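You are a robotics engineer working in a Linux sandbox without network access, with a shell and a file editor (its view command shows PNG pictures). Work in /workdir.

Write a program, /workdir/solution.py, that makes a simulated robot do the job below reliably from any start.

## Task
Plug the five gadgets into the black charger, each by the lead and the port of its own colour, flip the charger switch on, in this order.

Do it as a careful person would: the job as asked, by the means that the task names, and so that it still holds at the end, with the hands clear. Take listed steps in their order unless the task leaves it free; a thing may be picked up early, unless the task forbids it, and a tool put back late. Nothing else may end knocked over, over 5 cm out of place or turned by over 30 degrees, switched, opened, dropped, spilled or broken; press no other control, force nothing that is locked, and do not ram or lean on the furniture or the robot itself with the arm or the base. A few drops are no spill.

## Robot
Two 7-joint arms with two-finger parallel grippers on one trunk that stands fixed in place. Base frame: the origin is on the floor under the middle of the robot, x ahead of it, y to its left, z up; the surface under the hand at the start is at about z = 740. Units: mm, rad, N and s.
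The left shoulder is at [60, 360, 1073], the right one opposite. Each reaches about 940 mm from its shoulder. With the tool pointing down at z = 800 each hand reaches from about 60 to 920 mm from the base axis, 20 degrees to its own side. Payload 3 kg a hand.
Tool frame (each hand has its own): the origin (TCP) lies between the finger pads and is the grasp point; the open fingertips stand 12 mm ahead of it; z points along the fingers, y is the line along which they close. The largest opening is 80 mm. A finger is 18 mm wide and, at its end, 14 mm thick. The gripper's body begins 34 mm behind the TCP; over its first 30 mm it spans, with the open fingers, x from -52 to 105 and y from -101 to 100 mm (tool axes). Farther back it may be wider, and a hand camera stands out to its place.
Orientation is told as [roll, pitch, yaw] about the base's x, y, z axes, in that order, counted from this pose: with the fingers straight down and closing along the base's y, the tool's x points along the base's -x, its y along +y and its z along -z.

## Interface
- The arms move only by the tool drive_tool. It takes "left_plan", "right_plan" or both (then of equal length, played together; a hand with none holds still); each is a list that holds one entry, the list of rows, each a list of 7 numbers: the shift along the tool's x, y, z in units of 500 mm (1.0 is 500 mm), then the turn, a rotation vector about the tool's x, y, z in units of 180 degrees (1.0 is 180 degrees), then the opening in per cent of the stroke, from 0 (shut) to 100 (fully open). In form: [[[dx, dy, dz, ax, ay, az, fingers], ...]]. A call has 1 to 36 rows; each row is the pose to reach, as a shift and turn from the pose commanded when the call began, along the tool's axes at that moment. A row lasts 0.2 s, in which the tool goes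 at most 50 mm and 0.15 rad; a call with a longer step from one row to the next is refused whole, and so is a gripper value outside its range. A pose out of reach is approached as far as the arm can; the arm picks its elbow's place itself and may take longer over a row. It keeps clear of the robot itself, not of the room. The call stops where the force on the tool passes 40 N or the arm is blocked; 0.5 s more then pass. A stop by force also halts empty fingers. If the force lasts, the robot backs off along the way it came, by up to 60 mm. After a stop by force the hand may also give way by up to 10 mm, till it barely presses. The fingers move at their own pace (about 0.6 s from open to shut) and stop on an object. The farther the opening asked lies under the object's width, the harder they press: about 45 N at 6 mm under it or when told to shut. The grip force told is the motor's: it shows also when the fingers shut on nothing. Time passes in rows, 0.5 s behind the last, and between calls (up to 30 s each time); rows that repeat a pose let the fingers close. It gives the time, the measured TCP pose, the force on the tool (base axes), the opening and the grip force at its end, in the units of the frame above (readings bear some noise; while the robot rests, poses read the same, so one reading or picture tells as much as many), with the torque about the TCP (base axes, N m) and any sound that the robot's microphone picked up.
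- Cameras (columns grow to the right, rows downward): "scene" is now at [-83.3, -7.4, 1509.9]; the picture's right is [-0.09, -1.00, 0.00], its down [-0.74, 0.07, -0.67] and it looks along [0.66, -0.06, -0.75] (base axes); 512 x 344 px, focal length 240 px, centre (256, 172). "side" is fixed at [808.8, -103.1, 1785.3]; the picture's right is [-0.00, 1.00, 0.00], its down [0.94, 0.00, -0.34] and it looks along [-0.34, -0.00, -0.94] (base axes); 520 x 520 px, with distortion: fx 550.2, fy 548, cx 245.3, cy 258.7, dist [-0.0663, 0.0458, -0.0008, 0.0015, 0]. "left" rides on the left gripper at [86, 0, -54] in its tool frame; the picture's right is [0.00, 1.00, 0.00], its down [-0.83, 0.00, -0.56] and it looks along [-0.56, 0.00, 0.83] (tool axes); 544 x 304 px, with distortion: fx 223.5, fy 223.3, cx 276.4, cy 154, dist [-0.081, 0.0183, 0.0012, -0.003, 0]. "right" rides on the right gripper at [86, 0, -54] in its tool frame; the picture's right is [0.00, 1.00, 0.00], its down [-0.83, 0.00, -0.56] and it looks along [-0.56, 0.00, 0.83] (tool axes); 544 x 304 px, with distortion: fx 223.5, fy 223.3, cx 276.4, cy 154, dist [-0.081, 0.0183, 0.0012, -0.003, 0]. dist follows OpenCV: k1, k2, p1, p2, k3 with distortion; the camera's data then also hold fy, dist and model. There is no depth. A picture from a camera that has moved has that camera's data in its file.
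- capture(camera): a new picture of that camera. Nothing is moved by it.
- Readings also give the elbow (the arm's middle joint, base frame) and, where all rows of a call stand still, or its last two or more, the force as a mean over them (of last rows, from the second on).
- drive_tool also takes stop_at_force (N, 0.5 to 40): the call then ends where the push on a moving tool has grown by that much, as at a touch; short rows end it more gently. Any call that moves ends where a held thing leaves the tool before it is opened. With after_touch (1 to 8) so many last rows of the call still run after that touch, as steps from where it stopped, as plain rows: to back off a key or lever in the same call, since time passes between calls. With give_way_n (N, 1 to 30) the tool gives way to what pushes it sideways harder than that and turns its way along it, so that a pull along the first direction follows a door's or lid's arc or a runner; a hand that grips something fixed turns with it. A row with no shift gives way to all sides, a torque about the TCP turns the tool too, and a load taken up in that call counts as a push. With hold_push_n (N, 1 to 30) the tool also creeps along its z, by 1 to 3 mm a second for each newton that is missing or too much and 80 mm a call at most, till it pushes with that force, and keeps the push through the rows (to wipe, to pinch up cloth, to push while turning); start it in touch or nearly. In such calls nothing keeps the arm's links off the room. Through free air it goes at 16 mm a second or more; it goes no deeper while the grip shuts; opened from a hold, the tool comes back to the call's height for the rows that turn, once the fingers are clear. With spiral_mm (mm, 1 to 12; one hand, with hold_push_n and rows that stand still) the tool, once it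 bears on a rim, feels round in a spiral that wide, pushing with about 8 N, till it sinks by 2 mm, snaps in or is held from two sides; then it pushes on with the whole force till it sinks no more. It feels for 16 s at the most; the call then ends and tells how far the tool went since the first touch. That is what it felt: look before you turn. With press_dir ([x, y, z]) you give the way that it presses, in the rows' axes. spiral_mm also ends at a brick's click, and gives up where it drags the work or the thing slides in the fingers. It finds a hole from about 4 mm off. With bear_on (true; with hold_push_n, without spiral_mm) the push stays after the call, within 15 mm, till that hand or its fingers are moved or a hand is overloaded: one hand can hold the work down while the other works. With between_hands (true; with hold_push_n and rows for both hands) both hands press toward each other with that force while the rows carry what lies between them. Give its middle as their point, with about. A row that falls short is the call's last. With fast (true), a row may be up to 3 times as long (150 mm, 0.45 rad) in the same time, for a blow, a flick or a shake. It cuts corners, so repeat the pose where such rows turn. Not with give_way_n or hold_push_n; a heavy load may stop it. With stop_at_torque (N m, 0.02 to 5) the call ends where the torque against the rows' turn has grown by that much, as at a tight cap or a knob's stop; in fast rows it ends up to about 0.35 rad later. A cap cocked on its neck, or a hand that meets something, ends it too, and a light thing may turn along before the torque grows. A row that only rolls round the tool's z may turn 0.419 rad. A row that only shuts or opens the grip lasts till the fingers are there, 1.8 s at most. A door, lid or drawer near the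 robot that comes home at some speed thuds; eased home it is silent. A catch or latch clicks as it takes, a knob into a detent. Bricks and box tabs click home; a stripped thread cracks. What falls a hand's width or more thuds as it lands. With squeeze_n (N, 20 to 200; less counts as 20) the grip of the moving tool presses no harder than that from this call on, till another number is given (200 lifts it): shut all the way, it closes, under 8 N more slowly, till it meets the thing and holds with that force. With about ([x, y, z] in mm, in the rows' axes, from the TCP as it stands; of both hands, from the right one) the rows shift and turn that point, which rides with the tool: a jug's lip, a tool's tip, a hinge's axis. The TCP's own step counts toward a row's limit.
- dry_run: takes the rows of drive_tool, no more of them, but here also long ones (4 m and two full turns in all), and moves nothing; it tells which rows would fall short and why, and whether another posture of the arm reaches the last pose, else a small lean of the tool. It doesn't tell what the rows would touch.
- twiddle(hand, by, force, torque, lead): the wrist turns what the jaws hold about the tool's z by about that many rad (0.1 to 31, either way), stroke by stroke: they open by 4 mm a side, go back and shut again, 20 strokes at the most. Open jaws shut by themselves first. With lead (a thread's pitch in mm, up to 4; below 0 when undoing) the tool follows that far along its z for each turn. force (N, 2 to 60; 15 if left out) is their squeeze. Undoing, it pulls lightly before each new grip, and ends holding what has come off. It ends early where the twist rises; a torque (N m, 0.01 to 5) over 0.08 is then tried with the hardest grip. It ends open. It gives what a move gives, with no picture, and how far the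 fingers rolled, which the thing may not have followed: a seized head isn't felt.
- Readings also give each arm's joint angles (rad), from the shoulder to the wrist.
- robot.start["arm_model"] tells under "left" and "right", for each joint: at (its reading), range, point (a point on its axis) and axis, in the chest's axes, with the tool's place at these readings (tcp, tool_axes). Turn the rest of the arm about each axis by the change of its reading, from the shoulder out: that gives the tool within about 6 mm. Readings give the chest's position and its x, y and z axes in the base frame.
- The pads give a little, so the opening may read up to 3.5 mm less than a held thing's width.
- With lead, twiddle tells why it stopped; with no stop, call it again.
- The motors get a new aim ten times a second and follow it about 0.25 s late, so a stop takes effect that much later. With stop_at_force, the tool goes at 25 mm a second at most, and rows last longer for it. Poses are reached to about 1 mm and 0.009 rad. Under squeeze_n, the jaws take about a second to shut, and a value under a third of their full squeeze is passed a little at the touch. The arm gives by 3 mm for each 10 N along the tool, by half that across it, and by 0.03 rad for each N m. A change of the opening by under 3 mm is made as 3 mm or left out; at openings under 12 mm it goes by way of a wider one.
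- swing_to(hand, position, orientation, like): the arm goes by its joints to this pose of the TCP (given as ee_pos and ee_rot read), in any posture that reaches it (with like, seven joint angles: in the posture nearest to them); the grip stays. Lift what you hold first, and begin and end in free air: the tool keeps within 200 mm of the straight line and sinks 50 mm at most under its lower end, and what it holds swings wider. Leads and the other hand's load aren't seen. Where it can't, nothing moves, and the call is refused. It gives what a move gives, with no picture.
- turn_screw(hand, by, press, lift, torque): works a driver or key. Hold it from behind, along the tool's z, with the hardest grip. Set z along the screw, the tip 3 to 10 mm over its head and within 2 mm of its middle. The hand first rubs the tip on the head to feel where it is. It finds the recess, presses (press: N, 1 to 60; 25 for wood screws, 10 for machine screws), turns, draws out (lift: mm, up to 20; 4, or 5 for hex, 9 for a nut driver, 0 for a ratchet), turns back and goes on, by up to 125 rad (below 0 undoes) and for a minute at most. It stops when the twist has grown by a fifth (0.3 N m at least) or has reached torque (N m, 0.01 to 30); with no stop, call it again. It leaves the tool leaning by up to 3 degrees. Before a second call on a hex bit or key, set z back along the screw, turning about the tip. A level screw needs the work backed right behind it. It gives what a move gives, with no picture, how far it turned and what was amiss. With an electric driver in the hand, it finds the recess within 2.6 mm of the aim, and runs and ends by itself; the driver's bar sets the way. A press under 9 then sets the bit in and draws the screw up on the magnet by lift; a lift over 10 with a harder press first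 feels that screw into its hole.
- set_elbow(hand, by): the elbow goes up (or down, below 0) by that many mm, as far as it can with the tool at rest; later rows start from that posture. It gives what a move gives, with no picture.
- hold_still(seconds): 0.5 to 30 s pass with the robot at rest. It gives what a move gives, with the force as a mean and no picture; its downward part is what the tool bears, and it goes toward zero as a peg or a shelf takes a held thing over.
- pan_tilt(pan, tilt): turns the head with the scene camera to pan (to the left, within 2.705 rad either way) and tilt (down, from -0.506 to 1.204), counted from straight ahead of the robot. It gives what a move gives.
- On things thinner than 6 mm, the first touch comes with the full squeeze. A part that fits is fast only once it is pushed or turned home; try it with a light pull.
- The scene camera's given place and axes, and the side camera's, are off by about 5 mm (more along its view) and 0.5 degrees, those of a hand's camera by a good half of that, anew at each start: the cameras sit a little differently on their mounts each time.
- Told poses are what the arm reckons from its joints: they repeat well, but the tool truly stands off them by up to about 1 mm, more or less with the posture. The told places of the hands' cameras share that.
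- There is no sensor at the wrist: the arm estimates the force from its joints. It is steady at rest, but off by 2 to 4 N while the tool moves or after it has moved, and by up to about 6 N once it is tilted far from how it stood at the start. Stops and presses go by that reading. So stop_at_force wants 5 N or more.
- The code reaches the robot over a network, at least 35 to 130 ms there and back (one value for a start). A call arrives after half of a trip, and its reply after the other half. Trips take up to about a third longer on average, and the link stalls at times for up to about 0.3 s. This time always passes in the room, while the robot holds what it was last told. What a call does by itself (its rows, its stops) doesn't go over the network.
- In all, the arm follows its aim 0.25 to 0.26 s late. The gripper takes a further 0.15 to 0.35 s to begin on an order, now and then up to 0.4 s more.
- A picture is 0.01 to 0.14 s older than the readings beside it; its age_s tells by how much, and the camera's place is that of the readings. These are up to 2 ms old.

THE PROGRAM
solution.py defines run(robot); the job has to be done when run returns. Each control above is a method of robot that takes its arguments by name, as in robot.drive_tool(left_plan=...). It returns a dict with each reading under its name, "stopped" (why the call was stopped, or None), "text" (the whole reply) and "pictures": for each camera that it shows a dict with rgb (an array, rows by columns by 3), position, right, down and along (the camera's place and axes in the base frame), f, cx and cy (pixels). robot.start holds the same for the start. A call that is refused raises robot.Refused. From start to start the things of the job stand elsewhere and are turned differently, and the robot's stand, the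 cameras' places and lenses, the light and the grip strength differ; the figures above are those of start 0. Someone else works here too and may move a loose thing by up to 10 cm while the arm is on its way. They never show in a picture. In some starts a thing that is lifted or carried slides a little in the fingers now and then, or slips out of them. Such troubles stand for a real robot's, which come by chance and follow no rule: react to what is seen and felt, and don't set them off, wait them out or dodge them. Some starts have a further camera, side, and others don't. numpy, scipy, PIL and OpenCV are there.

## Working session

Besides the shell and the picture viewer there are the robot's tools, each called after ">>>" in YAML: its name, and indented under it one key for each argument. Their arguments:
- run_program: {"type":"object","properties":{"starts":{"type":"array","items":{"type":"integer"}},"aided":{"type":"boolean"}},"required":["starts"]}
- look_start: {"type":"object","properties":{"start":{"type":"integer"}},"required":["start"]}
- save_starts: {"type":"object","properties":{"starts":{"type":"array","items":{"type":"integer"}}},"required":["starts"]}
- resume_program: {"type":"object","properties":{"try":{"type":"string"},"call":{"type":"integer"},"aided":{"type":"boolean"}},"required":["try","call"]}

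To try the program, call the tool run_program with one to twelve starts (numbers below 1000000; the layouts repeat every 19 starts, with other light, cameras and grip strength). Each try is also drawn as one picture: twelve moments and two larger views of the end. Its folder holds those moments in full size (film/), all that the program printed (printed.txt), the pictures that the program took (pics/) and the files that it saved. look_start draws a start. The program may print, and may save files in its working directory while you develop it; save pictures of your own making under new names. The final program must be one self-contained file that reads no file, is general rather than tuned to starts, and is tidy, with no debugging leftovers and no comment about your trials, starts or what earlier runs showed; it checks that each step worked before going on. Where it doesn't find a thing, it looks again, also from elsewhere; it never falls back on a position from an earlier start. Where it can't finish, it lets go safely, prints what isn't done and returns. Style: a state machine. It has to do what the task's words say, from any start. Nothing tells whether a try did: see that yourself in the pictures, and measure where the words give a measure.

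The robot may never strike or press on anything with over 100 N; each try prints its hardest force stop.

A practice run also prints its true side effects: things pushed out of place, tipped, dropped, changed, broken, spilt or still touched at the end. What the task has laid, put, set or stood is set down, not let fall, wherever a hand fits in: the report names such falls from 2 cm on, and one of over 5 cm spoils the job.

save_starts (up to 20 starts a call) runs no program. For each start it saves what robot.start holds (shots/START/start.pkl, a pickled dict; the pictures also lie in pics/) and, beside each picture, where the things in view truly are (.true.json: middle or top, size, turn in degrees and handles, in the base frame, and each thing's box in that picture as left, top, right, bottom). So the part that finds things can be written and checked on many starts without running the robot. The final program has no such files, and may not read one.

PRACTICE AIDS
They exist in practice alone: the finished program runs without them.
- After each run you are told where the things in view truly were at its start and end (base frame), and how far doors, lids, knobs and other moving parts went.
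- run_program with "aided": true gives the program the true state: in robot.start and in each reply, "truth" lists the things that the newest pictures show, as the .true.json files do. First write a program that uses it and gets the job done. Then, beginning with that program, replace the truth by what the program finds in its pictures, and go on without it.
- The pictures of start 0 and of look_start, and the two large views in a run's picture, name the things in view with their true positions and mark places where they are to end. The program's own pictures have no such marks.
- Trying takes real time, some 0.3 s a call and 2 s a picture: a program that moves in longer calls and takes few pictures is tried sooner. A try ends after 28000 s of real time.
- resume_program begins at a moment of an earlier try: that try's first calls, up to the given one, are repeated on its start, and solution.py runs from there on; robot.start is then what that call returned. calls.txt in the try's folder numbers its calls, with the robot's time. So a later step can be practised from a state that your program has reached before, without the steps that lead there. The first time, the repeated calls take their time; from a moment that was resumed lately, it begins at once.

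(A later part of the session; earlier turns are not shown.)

View /workdir/v/a.png

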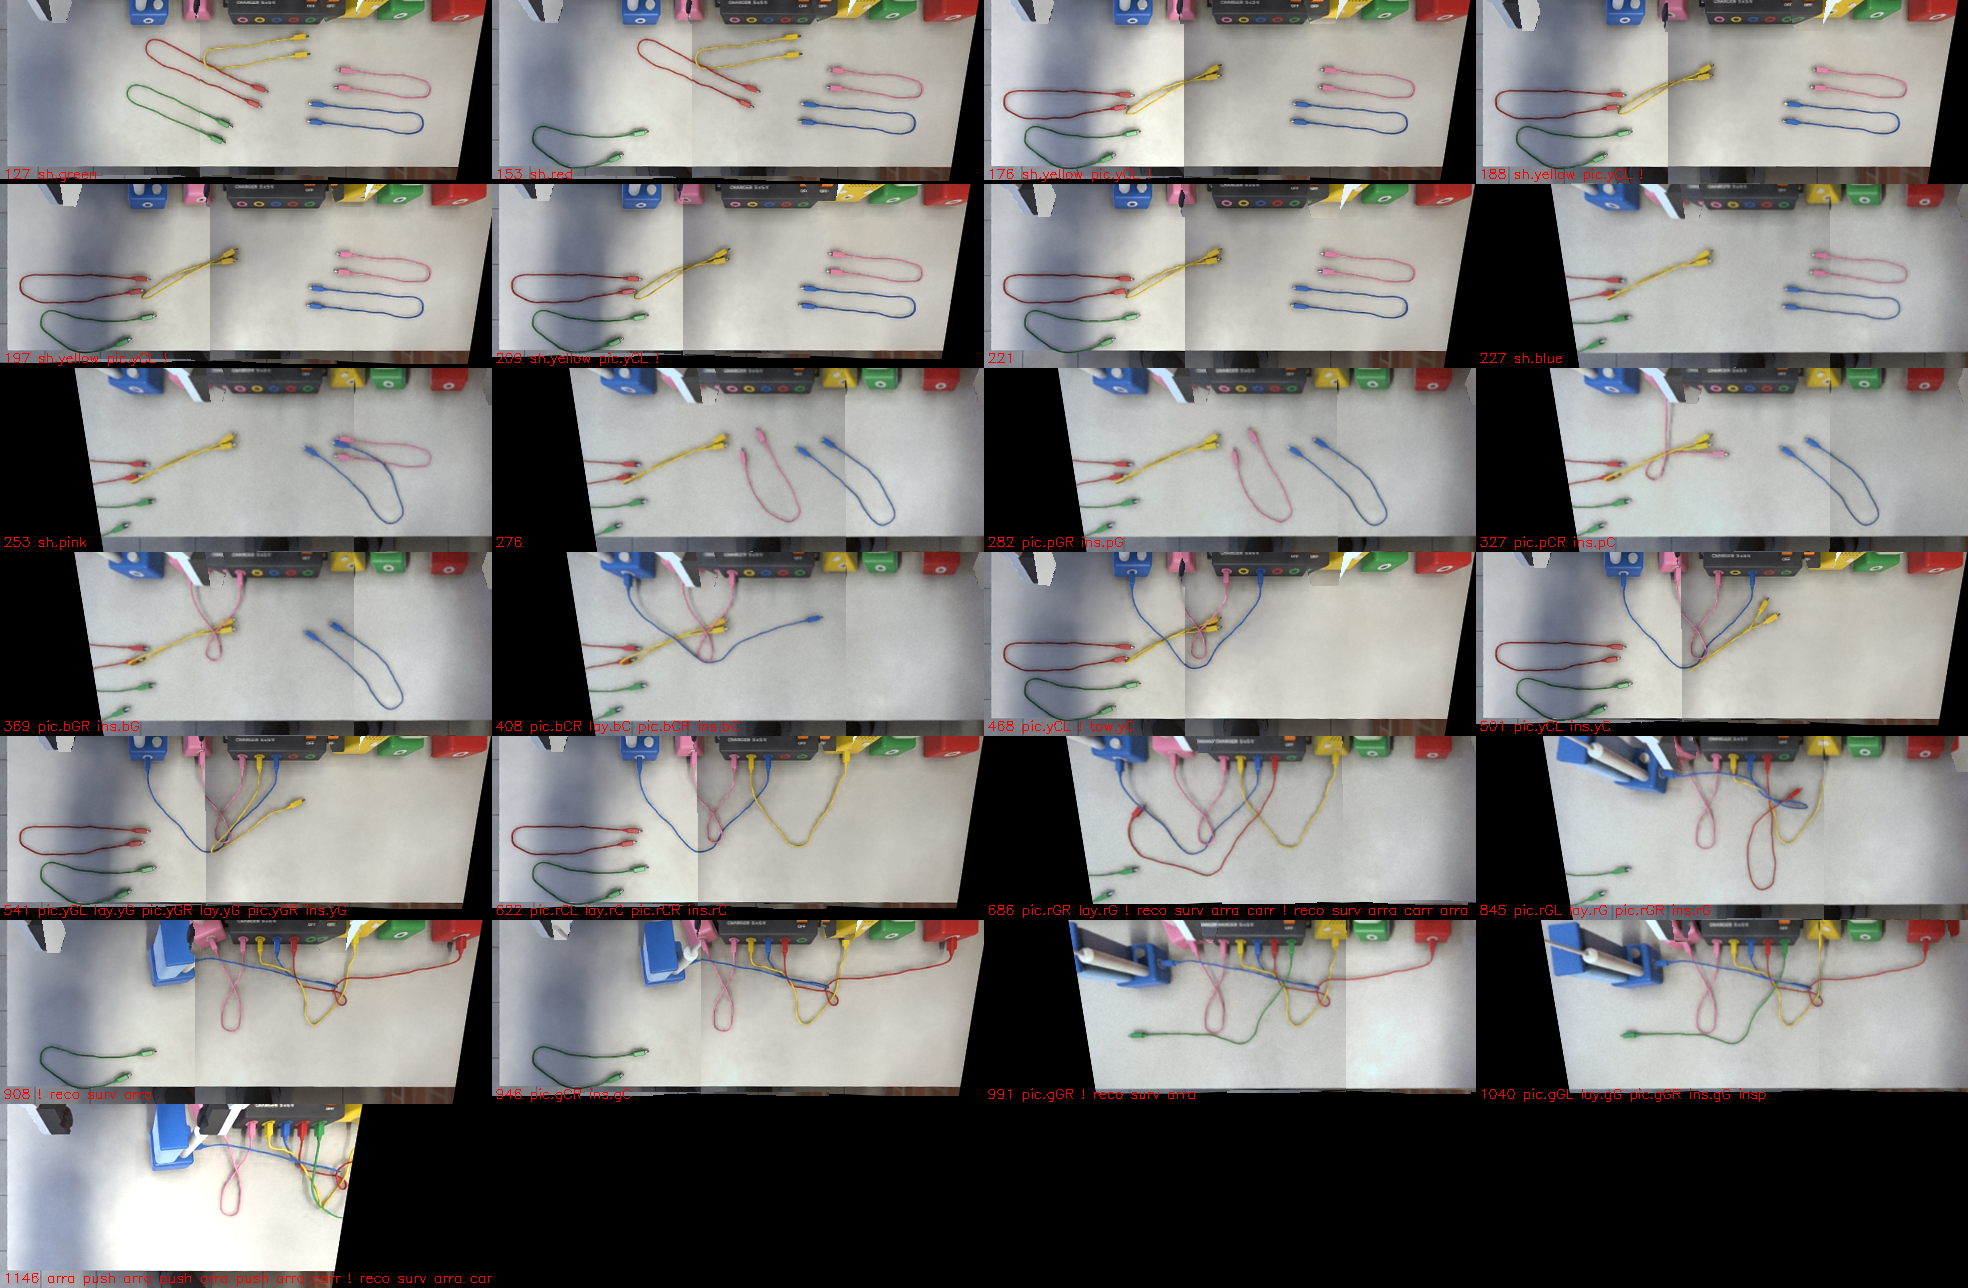

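```bash
cd /workdir; ls; wc -l src/*; cat src/a_head.py src/b_geom.py src/c_shapes.py
```

```text
build.sh
cam.py
col.py
core.py
d1.py
d2.py
d3.py
dev.py
e1.py
e2.py
e3.py
ed.py
hook.py
ins.py
lib0.py
m1.py
m2.py
mk.sh
mont.py
p1.py
p2.py
p3.py
p4.py
pics
pk.py
rooms.pkl
rooms19.pkl
runs
shots
show.py
solution.py
src
src_v14
src_v15
src_v16
src_v17
src_v18
src_v20
start0
t1.py
t10.py
t11.py
t12.py
t13.py
t14.py
t15.py
t16.py
t17.py
t18.py
t19.py
t2.py
t20.py
t21.py
t22.py
t23.py
t24.py
t25.py
t26.py
t27.py
t28.py
t29.py
t3.py
t30.py
t31.py
t32.py
t33.py
t34.py
t35.py
t36.py
t37.py
t38.py
t39.py
t4.py
t40.py
t41.py
t42.py
t43.py
t5.py
t6.py
t7.py
t8.py
t9.py
tl.py
top.py
v
vw.py
x5.pkl
    29 src/a_head.py
    72 src/b_geom.py
    93 src/c_shapes.py
   260 src/d_view.py
   156 src/e_fit.py
   218 src/f_arm.py
   289 src/g_room.py
   370 src/h_plan.py
   596 src/i_job.py
  2083 total
"""Plug five gadgets into a charger, each by the lead of its colour, then switch it on.

The program is a state machine (class Job):

    SURVEY -> ARRANGE -> PLUG -> INSPECT -> SWITCH -> CONFIRM -> done

Everything is located with the hand cameras, by fitting models of the things to colour
maps. Each gadget is first backed against the batten, which takes the push of its plug.
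Plugs are held from behind, with the hand leaning so that it clears the tall gadgets.

Units are mm, N and degrees. Each thing has a frame on the table: for a gadget or the
charger it lies under the port, with u pointing into the port, v to the left and z up; for
a plug it lies under the middle of the body, with u pointing along the pin.
"""
import itertools
from collections import Counter
from dataclasses import astuple, dataclass, replace
from functools import cached_property, lru_cache, partial

import cv2
import numpy as np
from scipy.optimize import least_squares, linear_sum_assignment, nnls
from scipy.sparse.csgraph import dijkstra
from scipy.spatial.transform import Rotation

HANDS = ("left", "right")
COLOURS = ("red", "pink", "yellow", "green", "blue")
UP = np.array([0.0, 0.0, 1.0])


# --------------------------------------------------------------------------- geometry

def heading(yaw):
    return np.array([np.cos(np.radians(yaw)), np.sin(np.radians(yaw)), 0.0])


def wrap(angle):
    return (angle + 180.0) % 360.0 - 180.0


def ramp(x, zero, one):
    return np.clip((x - zero) / (one - zero), 0.0, 1.0)


def box(u0, u1, v0, v1, z0, z1):
    return np.array(list(itertools.product((u0, u1), (v0, v1), (z0, z1))), float)


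def rounded(u0, u1, v0, v1, z0, z1, radius):
    """Points on the corners of a box with rounded edges."""
    core = box(u0 + radius, u1 - radius, v0 + radius, v1 - radius, z0 + radius, z1 - radius)
    ways = box(0, 1, 0, 1, 0, 1)[1:]
    ways /= np.linalg.norm(ways, axis=1, keepdims=True)
    return (core[:, None] + radius * box(-1, 1, -1, 1, -1, 1)[:, None] * ways).reshape(-1, 3)


@dataclass(frozen=True)
class Frame:
    """An upright frame on the table."""
    x: float
    y: float
    z: float
    yaw: float

    @classmethod
    def at(cls, point, yaw):
        return cls(*map(float, point), float(yaw))

    @cached_property
    def origin(self):
        return np.array([self.x, self.y, self.z])

    @cached_property
    def axes(self):
        return np.column_stack([heading(self.yaw), heading(self.yaw + 90), UP])

    def to_base(self, points):
        return np.asarray(points, float) @ self.axes.T + self.origin

    def to_local(self, points):
        return (np.asarray(points, float) - self.origin) @ self.axes

    def shifted(self, du=0.0, dv=0.0, turn=0.0):
        return Frame.at(self.to_base([du, dv, 0.0]), self.yaw + turn)

    def distance(self, other):
        return float(np.hypot(self.x - other.x, self.y - other.y))



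def grid(*axes):
    """Every combination of the values along the axes, as points."""
    return np.stack(np.meshgrid(*axes, indexing="ij"), axis=-1).astype(float)


def surface(limits, spacing=12.0):
    """Points all over the faces of a box."""
    limits = np.reshape(limits, (3, 2))
    points = grid(*[np.linspace(low, high, int((high - low) / spacing) + 2)
                    for low, high in limits]).reshape(-1, 3)
    return points[(points[:, :, None] == limits).any(axis=(1, 2))]


# --------------------------------------------------------------------------- shapes

PORT_HEIGHT = 27.8
RING = (6.1, 12.0)                   # inner and outer radius of a port's ring
PAD = (9.5, -5.5, 9.4, 8.75)         # a pad's front, rear, depth and half width

SOCKETS = np.arange(-2, 3) * 38.0    # v of the charger's ports
SWITCH, LAMP = np.array([43.4, -70.3, 60.0]), np.array([42.0, -40.0, 55.0])
CHARGER = ((0, 76, -101, 101, 0, 55), (28, 58, -81, -60, 55, 63), (41, 64, -128, 128, 0, 8))
BATTEN = (87, 106, -468, 468, 0, 42)  # in the charger's frame
TABLE_FRONT, TABLE_HALF = -342.0, 650.0

PLUG_HALF, PLUG_AXIS, PIN = 14.0, 6.0, 9.0
PLUG_BODY = rounded(-PLUG_HALF, PLUG_HALF, -6, 6, 0, 12, 2.0)
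SEATED_PLUG = (-42, 0, -6, 6, 15, PORT_HEIGHT + 6)  # in its port's frame
PLUG_TAIL = np.vstack([box(-14, -14, -3.5, 3.5, 2.5, 9.5), box(-25, -25, -2.5, 2.5, 3.5, 8.5)])


@dataclass(frozen=True)
class Gadget:
    """A gadget: its coloured base, the boxes (u, v and z limits) of what stands on it, how
    it is held from above, and its side of the charger."""
    depth: float
    width: float
    height: float
    upper: tuple
    hold: tuple                      # the point between the pads
    hold_width: float
    hold_yaws: tuple                 # 0: the pads take its sides, 90: its front and back
    side: int

    @cached_property
    def base(self):
        return rounded(*self.boxes[0], 6.3)

    @cached_property
    def boxes(self):
        return ((0, self.depth, -self.width / 2, self.width / 2, 0, self.height),) + self.upper

    @cached_property
    def points(self):
        return np.vstack([surface(limits) for limits in self.boxes])


GADGETS = {
    "blue": Gadget(88, 83, 50, ((40, 86, -40, 40, 50, 144), (10, 34, 4, 28, 50, 150),
                                (-6, 26, 12, 20, 150, 212), (12, 34, -30, -8, 50, 57)),
                   (63, -14, 128), 46, (90,), 1),
    "pink": Gadget(77, 72, 49, ((23, 63, -19, 19, 49, 168), (7, 42, -20, 20, 128, 170)),
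                   (38, 0, 149), 40, (0,), 1),
    "yellow": Gadget(70.5, 84, 128, ((-4, 0, -34, 34, 50, 66),), (35.3, 0, 111), 70.5, (90,), -1),
    "green": Gadget(75, 70, 49, ((8, 68, -27, 27, 49, 150), (-18, 68, -17, 17, 148, 169)),
                    (37, 0, 160), 34, (0,), -1),
    "red": Gadget(78, 78, 45, ((33, 47, -7, 7, 45, 100), (33, 47, -49, 49, 122, 174),
                               (33, 47, -42, 42, 106, 190), (33, 47, -26, 26, 99, 197)),
                  (40, 0, 183), 12, (90, 55, 125, 40, 140), -1),
}


@dataclass(frozen=True)
class Lead:
    """A lead: how far its bend is from its plugs when it lies doubled, the lane in which it
    waits for its turn (the bend's u and v in the charger's frame, and the way the plugs point),
    and which end goes in first."""
    half: float
    lane: tuple
    charger_first: bool

    @property
    def reach(self):
        return 2 * self.half - 120


# In the order in which they are plugged in.
LEADS = {
    "pink": Lead(211, (-300, -58, 25), False),
    "blue": Lead(260, (-295, -295, 48), False),
    "yellow": Lead(234, (-92, 610, -90), True),
    "red": Lead(294, (-182, 615, -90), True),
    "green": Lead(245, (-272, 560, -90), True),
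}


def finger_solids(opening):
    solids = []
    for side in (-1, 1):
        def slab(half, near, far, z):
            return box(-half, half, side * (opening / 2 + near), side * (opening / 2 + far), z, z)
        solids += [np.vstack([slab(9, 0, 14, 10), slab(9, 0, 15, -6)]),
                   np.vstack([slab(9, 7, 17, -5), slab(11, 17, 28, -34)])]
    return solids
```

```bash
cd /workdir; cat src/d_view.py src/e_fit.py
```

```text
# --------------------------------------------------------------------------- pictures

# Hue window and the saturations at which a pixel counts as none and as all of the colour.
PAINT = {
    "red": (-9, 8, 0.20, 0.55),
    "pink": (-62, -8, 0.09, 0.32),
    "yellow": (39, 85, 0.22, 0.60),
    "green": (98, 168, 0.14, 0.42),
    "blue": (208, 233, 0.26, 0.46),
    "orange": (17, 30, 0.50, 0.68),
}
# Hue windows for the tint that a thin cord gives to the table.
TINTS = {"pink": (-55, -11), "red": (-11, 22), "yellow": (32, 70), "green": (72, 170),
         "blue": (185, 245)}


def told_place(picture):
    axes = np.column_stack([picture["right"], picture["down"], picture["along"]])
    return np.array(picture["position"], float), Rotation.from_matrix(axes).as_matrix()


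class Camera:
    """Lens, colour cast and mounting of a hand camera, from a picture taken at rest."""
    MARGIN = np.array([24, 12])

    def __init__(self, picture, tool):
        origin, axes = told_place(picture)
        self.tool = (tool.position - origin) @ axes, axes.T @ tool.rotation
        lens = np.array([[picture["f"], 0, picture["cx"]],
                         [0, picture.get("fy", picture["f"]), picture["cy"]], [0, 0, 1]], float)
        ideal = lens.copy()
        ideal[:2, 2] += self.MARGIN
        size = np.array(picture["rgb"].shape[1::-1])
        self.focal, self.centre = np.diag(ideal)[:2], ideal[:2, 2]
        self.maps = cv2.initUndistortRectifyMap(
            lens, np.array(picture.get("dist", np.zeros(5)), float), None, ideal,
            tuple(map(int, size + 2 * self.MARGIN)), cv2.CV_32FC1)
        self.inside = np.all([(m > 1) & (m < n - 2) for m, n in zip(self.maps, size)], axis=0)
        self.mount = np.zeros(6)
        pixels = picture["rgb"].reshape(-1, 3).astype(np.float32)
        top = pixels.max(axis=1)
        grey = pixels[(pixels.min(axis=1) > 0.7 * top) & (top > 60) & (top < 245)]
        self.cast = (np.median(grey / grey.mean(axis=1, keepdims=True), axis=0)
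                     if len(grey) > 500 else np.ones(3, np.float32))


class View:
    """An undistorted, white-balanced picture, and where it was taken from."""

    def __init__(self, camera, picture, opening):
        self.camera, self.opening = camera, opening
        self.rgb = cv2.remap(picture["rgb"].astype(np.float32), *camera.maps,
                             cv2.INTER_CUBIC).clip(0, 255) / camera.cast
        self.told = origin, axes = told_place(picture)
        self.tool = origin + axes @ camera.tool[0], axes @ camera.tool[1]
        self.remount(camera.mount)

    def remount(self, mount):
        origin, axes = self.told
        self.origin = origin + axes @ mount[:3]
        self.axes = axes @ Rotation.from_rotvec(mount[3:], degrees=True).as_matrix()

    def from_tool(self, points):
        return np.asarray(points, float) @ self.tool[1].T + self.tool[0]

    def depth(self, points):
        return (np.asarray(points) - self.origin) @ self.axes[:, 2]

    def project(self, points):
        local = (np.asarray(points) - self.origin) @ self.axes
        return (local[..., :2] / np.maximum(local[..., 2:], 3.0) * self.camera.focal
                + self.camera.centre)

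    def hit(self, pixels, point, normal=UP):
        """Where the rays through the pixels meet a plane."""
        flat = (np.asarray(pixels, float) - self.camera.centre) / self.camera.focal
        rays = flat @ self.axes[:, :2].T + self.axes[:, 2]
        return self.origin + rays * (((point - self.origin) @ normal) / (rays @ normal))[..., None]

    def sample(self, image, points):
        """Values of a map of this view at points in space; zero outside the picture."""
        points = np.asarray(points)
        pixels = self.project(points).astype(np.float32)
        pixels[self.depth(points) < 5] = -9
        values = cv2.remap(image.astype(np.float32, copy=False),
                           pixels.reshape(-1, pixels.shape[-2], 2), None, cv2.INTER_LINEAR)
        return values.reshape(points.shape[:-1] + image.shape[2:])

    def outline(self, corners):
        return cv2.convexHull(self.project(corners).astype(np.float32))[:, 0]

    def cover(self, solids, grow=0):
        """Mask of the pixels that convex solids cover."""
        mask = np.zeros(self.rgb.shape[:2], np.uint8)
        for corners in solids:
            if self.depth(corners).max() > 5:
                cv2.fillConvexPoly(mask, self.outline(corners).clip(-9e3, 9e3).round()
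                                   .astype(np.int32), 1)
        return cv2.dilate(mask, np.ones((2 * grow + 1,) * 2, np.uint8)) > 0

    @cached_property
    def clear(self):
        """Mask of the pixels that show the room rather than the hand's own fingers."""
        fingers = [self.from_tool(corners) for corners in finger_solids(self.opening)]
        return self.camera.inside & ~self.cover(fingers, grow=1)

    @cached_property
    def paint(self):
        """For each colour, how much of each pixel it fills."""
        hue, saturation, value = cv2.split(
            cv2.cvtColor(cv2.GaussianBlur(self.rgb, (0, 0), 0.6), cv2.COLOR_RGB2HSV))
        hue = (hue + 90) % 360 - 90
        lit = ramp(value, 18, 32)
        return {name: (ramp(hue, low - 2, low + 2) * ramp(hue, high + 2, high - 2)
                       * ramp(saturation, none, full) * lit).astype(np.float32)
                for name, (low, high, none, full) in PAINT.items()}

    @cached_property
    def any_paint(self):
        return np.max([self.paint[colour] for colour in COLOURS], axis=0)

    def cords(self, points, shown):
        """For each colour, which points of a grid on the table its lead covers. Cords are too
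        thin to show their full colour, so they are told by how they tint their surroundings."""
        light = np.log(self.sample(cv2.GaussianBlur(self.rgb, (0, 0), 0.6), points) + 8)
        tint = (light - light.mean(axis=2, keepdims=True)) * shown[..., None]
        tint -= cv2.medianBlur((128 + 250 * tint).clip(0, 255).astype(np.uint8), 35) / 250 - 0.51
        tint = tint @ np.array([[0.816, 0], [-0.408, 0.707], [-0.408, -0.707]]) * shown[..., None]
        strength = np.linalg.norm(tint, axis=2)
        across, along = np.moveaxis(cv2.GaussianBlur(tint * strength[..., None], (0, 0), 1), 2, 0)
        hue = (np.degrees(np.arctan2(along, across)) + 90) % 360 - 90
        layers = {}
        for colour, (low, high) in TINTS.items():
            own = (strength * (hue > low) * (hue <= high)).astype(np.float32)
            peak = cv2.dilate(own, np.ones((7, 7)))
            layers[colour] = ramp(own / (peak + 1e-3), 0.45, 0.7) * ramp(own, 0.05, 0.09)
        return layers

    def foreign(self, colour):
        """Mask of the pixels on or next to a lead or gadget of another colour."""
        others = np.max([self.paint[c] for c in COLOURS if c != colour], axis=0)
        solid = cv2.morphologyEx((others > 0.6).astype(np.uint8), cv2.MORPH_OPEN, np.ones((2, 2)))
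        return (cv2.dilate(solid, np.ones((3, 3))) > 0) & (self.paint[colour] < 0.7)


def strongest_rise(profiles, steps):
    """Place and steepness of the strongest rise in each row of profiles."""
    slope = np.gradient(cv2.GaussianBlur(profiles, (9, 1), 1.2), axis=1)
    rows, peak = np.arange(len(slope)), slope[:, 1:-1].argmax(axis=1) + 1
    before, top, after = (slope[rows, peak + k] for k in (-1, 0, 1))
    shift = np.clip(0.5 * (after - before) / np.maximum(2 * top - before - after, 1e-6), -1, 1)
    return steps[peak] + shift * (steps[1] - steps[0]), top


def profiles(image, pixels, normals, steps):
    """Values of a picture along lines through the pixels."""
    at = (pixels[:, None] + normals[:, None] * steps[:, None]).astype(np.float32)
    return cv2.remap(image.astype(np.float32, copy=False), at, None, cv2.INTER_LINEAR)


def pad_edges(view):
    """Points on the edges of the dark finger pads, and the edges' normals in the picture."""
    half, (front, rear, depth, wide) = view.opening / 2, PAD
    points, along, outward = [], [], []
    for side, share in itertools.product((-1, 1), np.linspace(0.25, 0.8, 6)):
        y = side * (half + share * depth)
        points += [(wide, y, front), (-wide, y, rear),
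                   (wide, side * (half + depth), rear + share * (front - rear))]
        along += [(0, 1, 0), (0, 1, 0), (0, 0, 1)]
        outward += [(0, 0, 1), (0, 0, -1), (0, side, 0)]
    pixels, along, outward = (view.project(view.from_tool(np.add(points, step)))
                              for step in (0, along, outward))
    normals = (along - pixels)[:, ::-1] * [1, -1]
    normals /= np.linalg.norm(normals, axis=1, keepdims=True)
    normals *= np.sign(np.sum(normals * (outward - pixels), axis=1))[:, None]
    return view.from_tool(points), normals


def calibrate(views):
    """Find how a hand camera truly sits from where it sees its own pads. True if it fits."""
    shifts = np.array(list(itertools.product(range(-10, 11), range(-10, 11), range(-14, 15, 2))))
    contrast, edges = 0, []
    for view in views:
        view.remount(np.zeros(6))
        points, normals = pad_edges(view)
        grey = np.sqrt(view.rgb.mean(axis=2))
        pixels = view.project(points - (shifts @ view.axes.T)[:, None]).astype(np.float32)
        outside, inside = (cv2.remap(grey, (pixels + step * normals).astype(np.float32), None,
                                     cv2.INTER_LINEAR) for step in (2, -2))
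        contrast = contrast + (outside - inside).clip(-3, 3).sum(axis=1)
        edges.append((view, points, normals, grey))
    found, steps = [], np.arange(-5, 5.1, 0.5)
    for view, points, normals, grey in edges:
        pixels = view.project(points - view.axes @ shifts[np.argmax(contrast)])
        offset, steepness = strongest_rise(profiles(grey, pixels, normals, steps), steps)
        found.append((view, points, pixels + normals * offset[:, None], normals, steepness > 0.15))

    def misfit(guess):
        errors = []
        for view, points, pixels, normals, good in found:
            view.remount(guess[:6])
            errors.append((np.sum((pixels - view.project(points)) * normals, axis=1)
                           - guess[6])[good])
        return np.concatenate(errors)

    spread = np.array([3, 3, 4, 0.06, 0.06, 0.15, 0.5])
    fit = least_squares(lambda guess: np.r_[misfit(guess), 0.5 * guess / spread], np.zeros(7),
                        loss="soft_l1", f_scale=0.5)
    good = np.sum(np.abs(misfit(fit.x)) < 0.8) > 0.7 * len(points) * len(views)
    if good:
        views[0].camera.mount = fit.x[:6]
    for view in views:
        view.remount(view.camera.mount)
    return good


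def fit_ring(view, centre, yaw, signal, search=8.0):
    """Centre of the port ring near a point of an upright face, or None if none shows there.

    The signal is a map of the view in which the ring is brighter than the face.
    """
    normal, side = heading(yaw), heading(yaw + 90)
    sight = centre - view.origin
    if sight @ normal < 0.3 * np.linalg.norm(sight) or view.depth(centre) < 20:
        return None
    inner, outer = RING
    reach = np.arange(-search - 16, search + 16.1, 0.5)
    plane = centre + reach[None, :, None] * side + reach[:, None, None] * UP
    radius = np.hypot(*np.meshgrid(*[np.arange(-16, 16.1, 0.5)] * 2))
    pattern = ramp(radius, inner - 1, inner + 1) * ramp(radius, outer + 1, outer - 1)
    match = cv2.matchTemplate(view.sample(signal, plane), pattern.astype(np.float32),
                              cv2.TM_CCOEFF_NORMED)
    _, likeness, _, (column, row) = cv2.minMaxLoc(match)
    if likeness < 0.45:
        return None
    centre = plane[row + 32, column + 32]
    angles = np.linspace(0, 2 * np.pi, 40, endpoint=False)
    spokes = np.column_stack([np.cos(angles), np.sin(angles)])
    steps = np.arange(-2.5, 2.6, 0.25)
    for _ in range(2):
        rows, offsets, strengths = [], [], []
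        for edge, sense in ((inner, 1), (outer, -1)):
            line = centre + (spokes @ [side, UP])[:, None] * (edge + steps)[:, None]
            offset, strength = strongest_rise(sense * view.sample(signal, line), steps)
            rows.append(np.column_stack([spokes, np.tile([sense > 0, sense < 0], (40, 1))]))
            offsets.append(offset)
            strengths.append(strength / max(np.percentile(strength, 70), 1e-6)
                             * (view.sample(view.clear, line).min(axis=1) > 0.5))
        rows, offsets = np.vstack(rows), np.concatenate(offsets)
        strong = np.concatenate(strengths) > 0.4
        weight = strong * 1.0
        for _ in range(5):
            shift = np.linalg.lstsq(rows * weight[:, None], offsets * weight, rcond=None)[0]
            error = rows @ shift - offsets
            weight = strong / np.hypot(1, error / 0.3) ** 2
        centre = centre + shift[:2] @ [side, UP]
    on_circle = np.mean(strong & (np.abs(error) < 0.7))
    return centre if on_circle > 0.5 and abs(shift[3]) < 1.5 else None



def trace_outline(view, frame, solids, colour, screen, reach):
    """Points on a model's outline, the pixels at which its colour ends there, the outline's
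    normals in the picture, and whether an end was found."""
    points, normals = [], []
    for corners in solids:
        if view.depth(frame.to_base(corners)).min() < 15:
            continue
        pixels = view.project(frame.to_base(corners))
        hull = cv2.convexHull(pixels.astype(np.float32), returnPoints=False)[:, 0]
        others = view.cover([frame.to_base(c) for c in solids if c is not corners], 1)
        for a, b in zip(hull, np.roll(hull, -1)):
            edge = pixels[b] - pixels[a]
            length = np.linalg.norm(edge)
            count = min(int(length / 1.5), 14)
            normal = edge[::-1] * [1, -1] / max(length, 1e-6)
            for share in (np.arange(count) + 0.5) / max(count, 1):
                column, row = (pixels[a] + share * edge).round().astype(int)
                if (0 <= row < others.shape[0] and 0 <= column < others.shape[1]
                        and not others[row, column] and not screen[row, column]):
                    points.append(corners[a] + share * (corners[b] - corners[a]))
                    normals.append(normal)
    if len(points) < 4:
        return None
    points, normals = np.array(points), np.array(normals)
    pixels = view.project(frame.to_base(points))
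    span = 2.5 + reach * view.camera.focal[0] / view.depth(frame.origin)
    steps = np.arange(-span, span + 0.1, 0.5)
    offset, steepness = strongest_rise(
        -profiles(view.paint[colour], pixels, normals, steps), steps)
    return points, pixels + normals * offset[:, None], normals, steepness > 0.04


def fit_outline(views, frame, solids, colour, screens, reaches=(8, 4, 2, 1)):
    """Shift and turn a model on the table till its outline lies on the edges of its colour.

    Screens are masks of what stands in the way in each view. Returns the frame and the share
    of the outline that is confirmed.
    """
    for reach in reaches:
        traces = [(view, trace) for view, screen in zip(views, screens)
                  if (trace := trace_outline(view, frame, solids, colour, screen, reach))]
        if not traces:
            return frame, 0.0
        found = np.concatenate([trace[3] for _, trace in traces])

        def misfit(guess):
            return np.concatenate([
                np.sum((view.project(guess.to_base(points)) - pixels) * normals, axis=1)
                for view, (points, pixels, normals, _) in traces])

        error = misfit(frame)
        slopes = np.column_stack([misfit(frame.shifted(*step)) - error for step in np.eye(3)]
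                                 + [np.ones(len(error))])
        weight = found * 1.0
        for _ in range(6):
            rows = slopes * weight[:, None]
            step = np.linalg.solve(rows.T @ slopes + np.diag([0.02, 0.02, 0.02, 10]),
                                   -rows.T @ error)
            weight = found / (1 + ((error + slopes @ step) / 0.7) ** 2)
        frame = frame.shifted(*step[:3])
    return frame, float(np.mean(found & (np.abs(error + slopes @ step) < 1.2)))


def find_charger(views, table):
    """The charger's frame, from its row of coloured rings and its orange switch."""
    places = grid(np.arange(400, 1000, 2), np.arange(-500, 500, 2), [table])[:, :, 0]
    spokes = [np.cos(a) * heading(90) + np.sin(a) * UP for a in np.arange(6) * np.pi / 3]
    rings = switch = 0
    for view in views:
        paint = view.any_paint * view.clear
        on, off = (np.mean([view.sample(paint, places + PORT_HEIGHT * UP + radius * spoke)
                            for spoke in spokes], axis=0) for radius in (9, 17))
        hole = view.sample(paint, places + PORT_HEIGHT * UP)
        rings = rings + np.maximum(on - off - 0.5 * hole, 0) ** 2
        switch = switch + view.sample(view.paint["orange"] * view.clear, places + SWITCH)
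    row = sum(np.roll(np.sqrt(rings), int(v / 2), axis=1) for v in SOCKETS)
    rough = Frame.at(places.reshape(-1, 3)[np.argmax(cv2.blur(row, (3, 3)) ** 2
                                                     * cv2.blur(switch, (9, 9)))], 0)
    frame = fit_rings(views, rough, SOCKETS, True, spread=(10, 10, 0.1, 0.15))
    return frame and replace(frame, z=table)


def fit_rings(views, frame, places, bright, spread):
    """Move a frame (within a spread of u, v, z and yaw) so that the rings at these places of
    its face lie where they are seen. None unless they show in two views."""
    seen = []
    for view, v in itertools.product(views, places):
        signal = view.rgb.max(axis=2) if bright else view.rgb.min(axis=2)
        centre = fit_ring(view, frame.to_base([0, v, PORT_HEIGHT]), frame.yaw, signal, 9)
        if centre is not None:
            seen.append((view, v, view.project(centre)))
    if len({view for view, _, _ in seen}) < 2:
        return None

    def moved(step):
        return Frame.at(frame.to_base(step[:3]), frame.yaw + step[3])

    def misfit(step):
        return np.concatenate([view.project(moved(step).to_base([0, v, PORT_HEIGHT])) - pixel
                               for view, v, pixel in seen] + [0.4 * step / spread])

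    return moved(least_squares(misfit, np.zeros(4), loss="soft_l1", f_scale=0.5).x)


def oriented_template():
    """Points around a plug, and weights that tell where its colour should and shouldn't be."""
    length = np.linspace(-11, 11, 7)
    parts = ((length, (-3.5, 0, 3.5), 1.0), (length, (-11, 11), -0.7),
             ((20, 24, 28), (-4, 0, 4), -0.5), ((-17, -20, -23, -26), (0,), 0.3),
             ((-22, -27), (-8, 8), -0.2))
    points = [grid(u, v, [PLUG_AXIS]).reshape(-1, 3) for u, v, _ in parts]
    weights = [np.full(len(p), part[2] / len(p)) for p, part in zip(points, parts)]
    return np.vstack(points), np.concatenate(weights)


def find_plugs(view, colour, screen, centre, radius):
    """Plugs of a colour that lie within a radius of a point of the table, as (score, frame)."""
    reach = np.arange(-radius, radius, 1.5)
    points = centre + grid(reach, reach, [PLUG_AXIS])[:, :, 0]
    sight = points - view.origin
    steep = np.linalg.norm(sight[..., :2], axis=2) < -1.5 * sight[..., 2]
    paint = view.paint[colour] * ~screen
    thick = cv2.blur(view.sample(paint, points) * steep, (7, 7))
    thick -= cv2.blur(thick, (31, 31))
    paint = np.where(view.foreign(colour) | screen, np.maximum(paint, 0.4), paint)
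    template, weights = oriented_template()
    offsets = grid(np.arange(-12, 13, 2), (-2, 0, 2), [0]).reshape(-1, 1, 3)
    found = []
    for _ in range(6):
        row, column = np.unravel_index(np.argmax(thick), thick.shape)
        if thick[row, column] < 0.35:
            break
        cv2.circle(thick, (int(column), int(row)), 9, 0, -1)
        frames = [Frame.at(points[row, column] - PLUG_AXIS * UP, yaw) for yaw in range(0, 360, 8)]
        scores = view.sample(paint, [f.to_base(template + offsets) for f in frames]) @ weights
        turn, shift = np.unravel_index(np.argmax(scores), scores.shape)
        if scores[turn, shift] < 0.55:
            continue
        frame, confirmed = fit_outline(
            [view], frames[turn].shifted(*offsets[shift, 0, :2]), [PLUG_BODY, PLUG_TAIL], colour,
            [screen | view.foreign(colour)], (2, 1, 0.5))
        found.append((scores[turn, shift] * confirmed, replace(frame, yaw=wrap(frame.yaw))))
    return distinct(found)


def distinct(plugs):
    """The best of the (score, frame) pairs that lie at each place, the best first."""
    kept = []
    for score, frame in sorted(plugs, key=lambda plug: -plug[0]):
        if all(frame.distance(other) > 11 and (abs(other.to_local(frame.origin)[1]) > 8
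                                               or frame.distance(other) > 30)
               for _, other in kept):
            kept.append((score, frame))
    return kept
```

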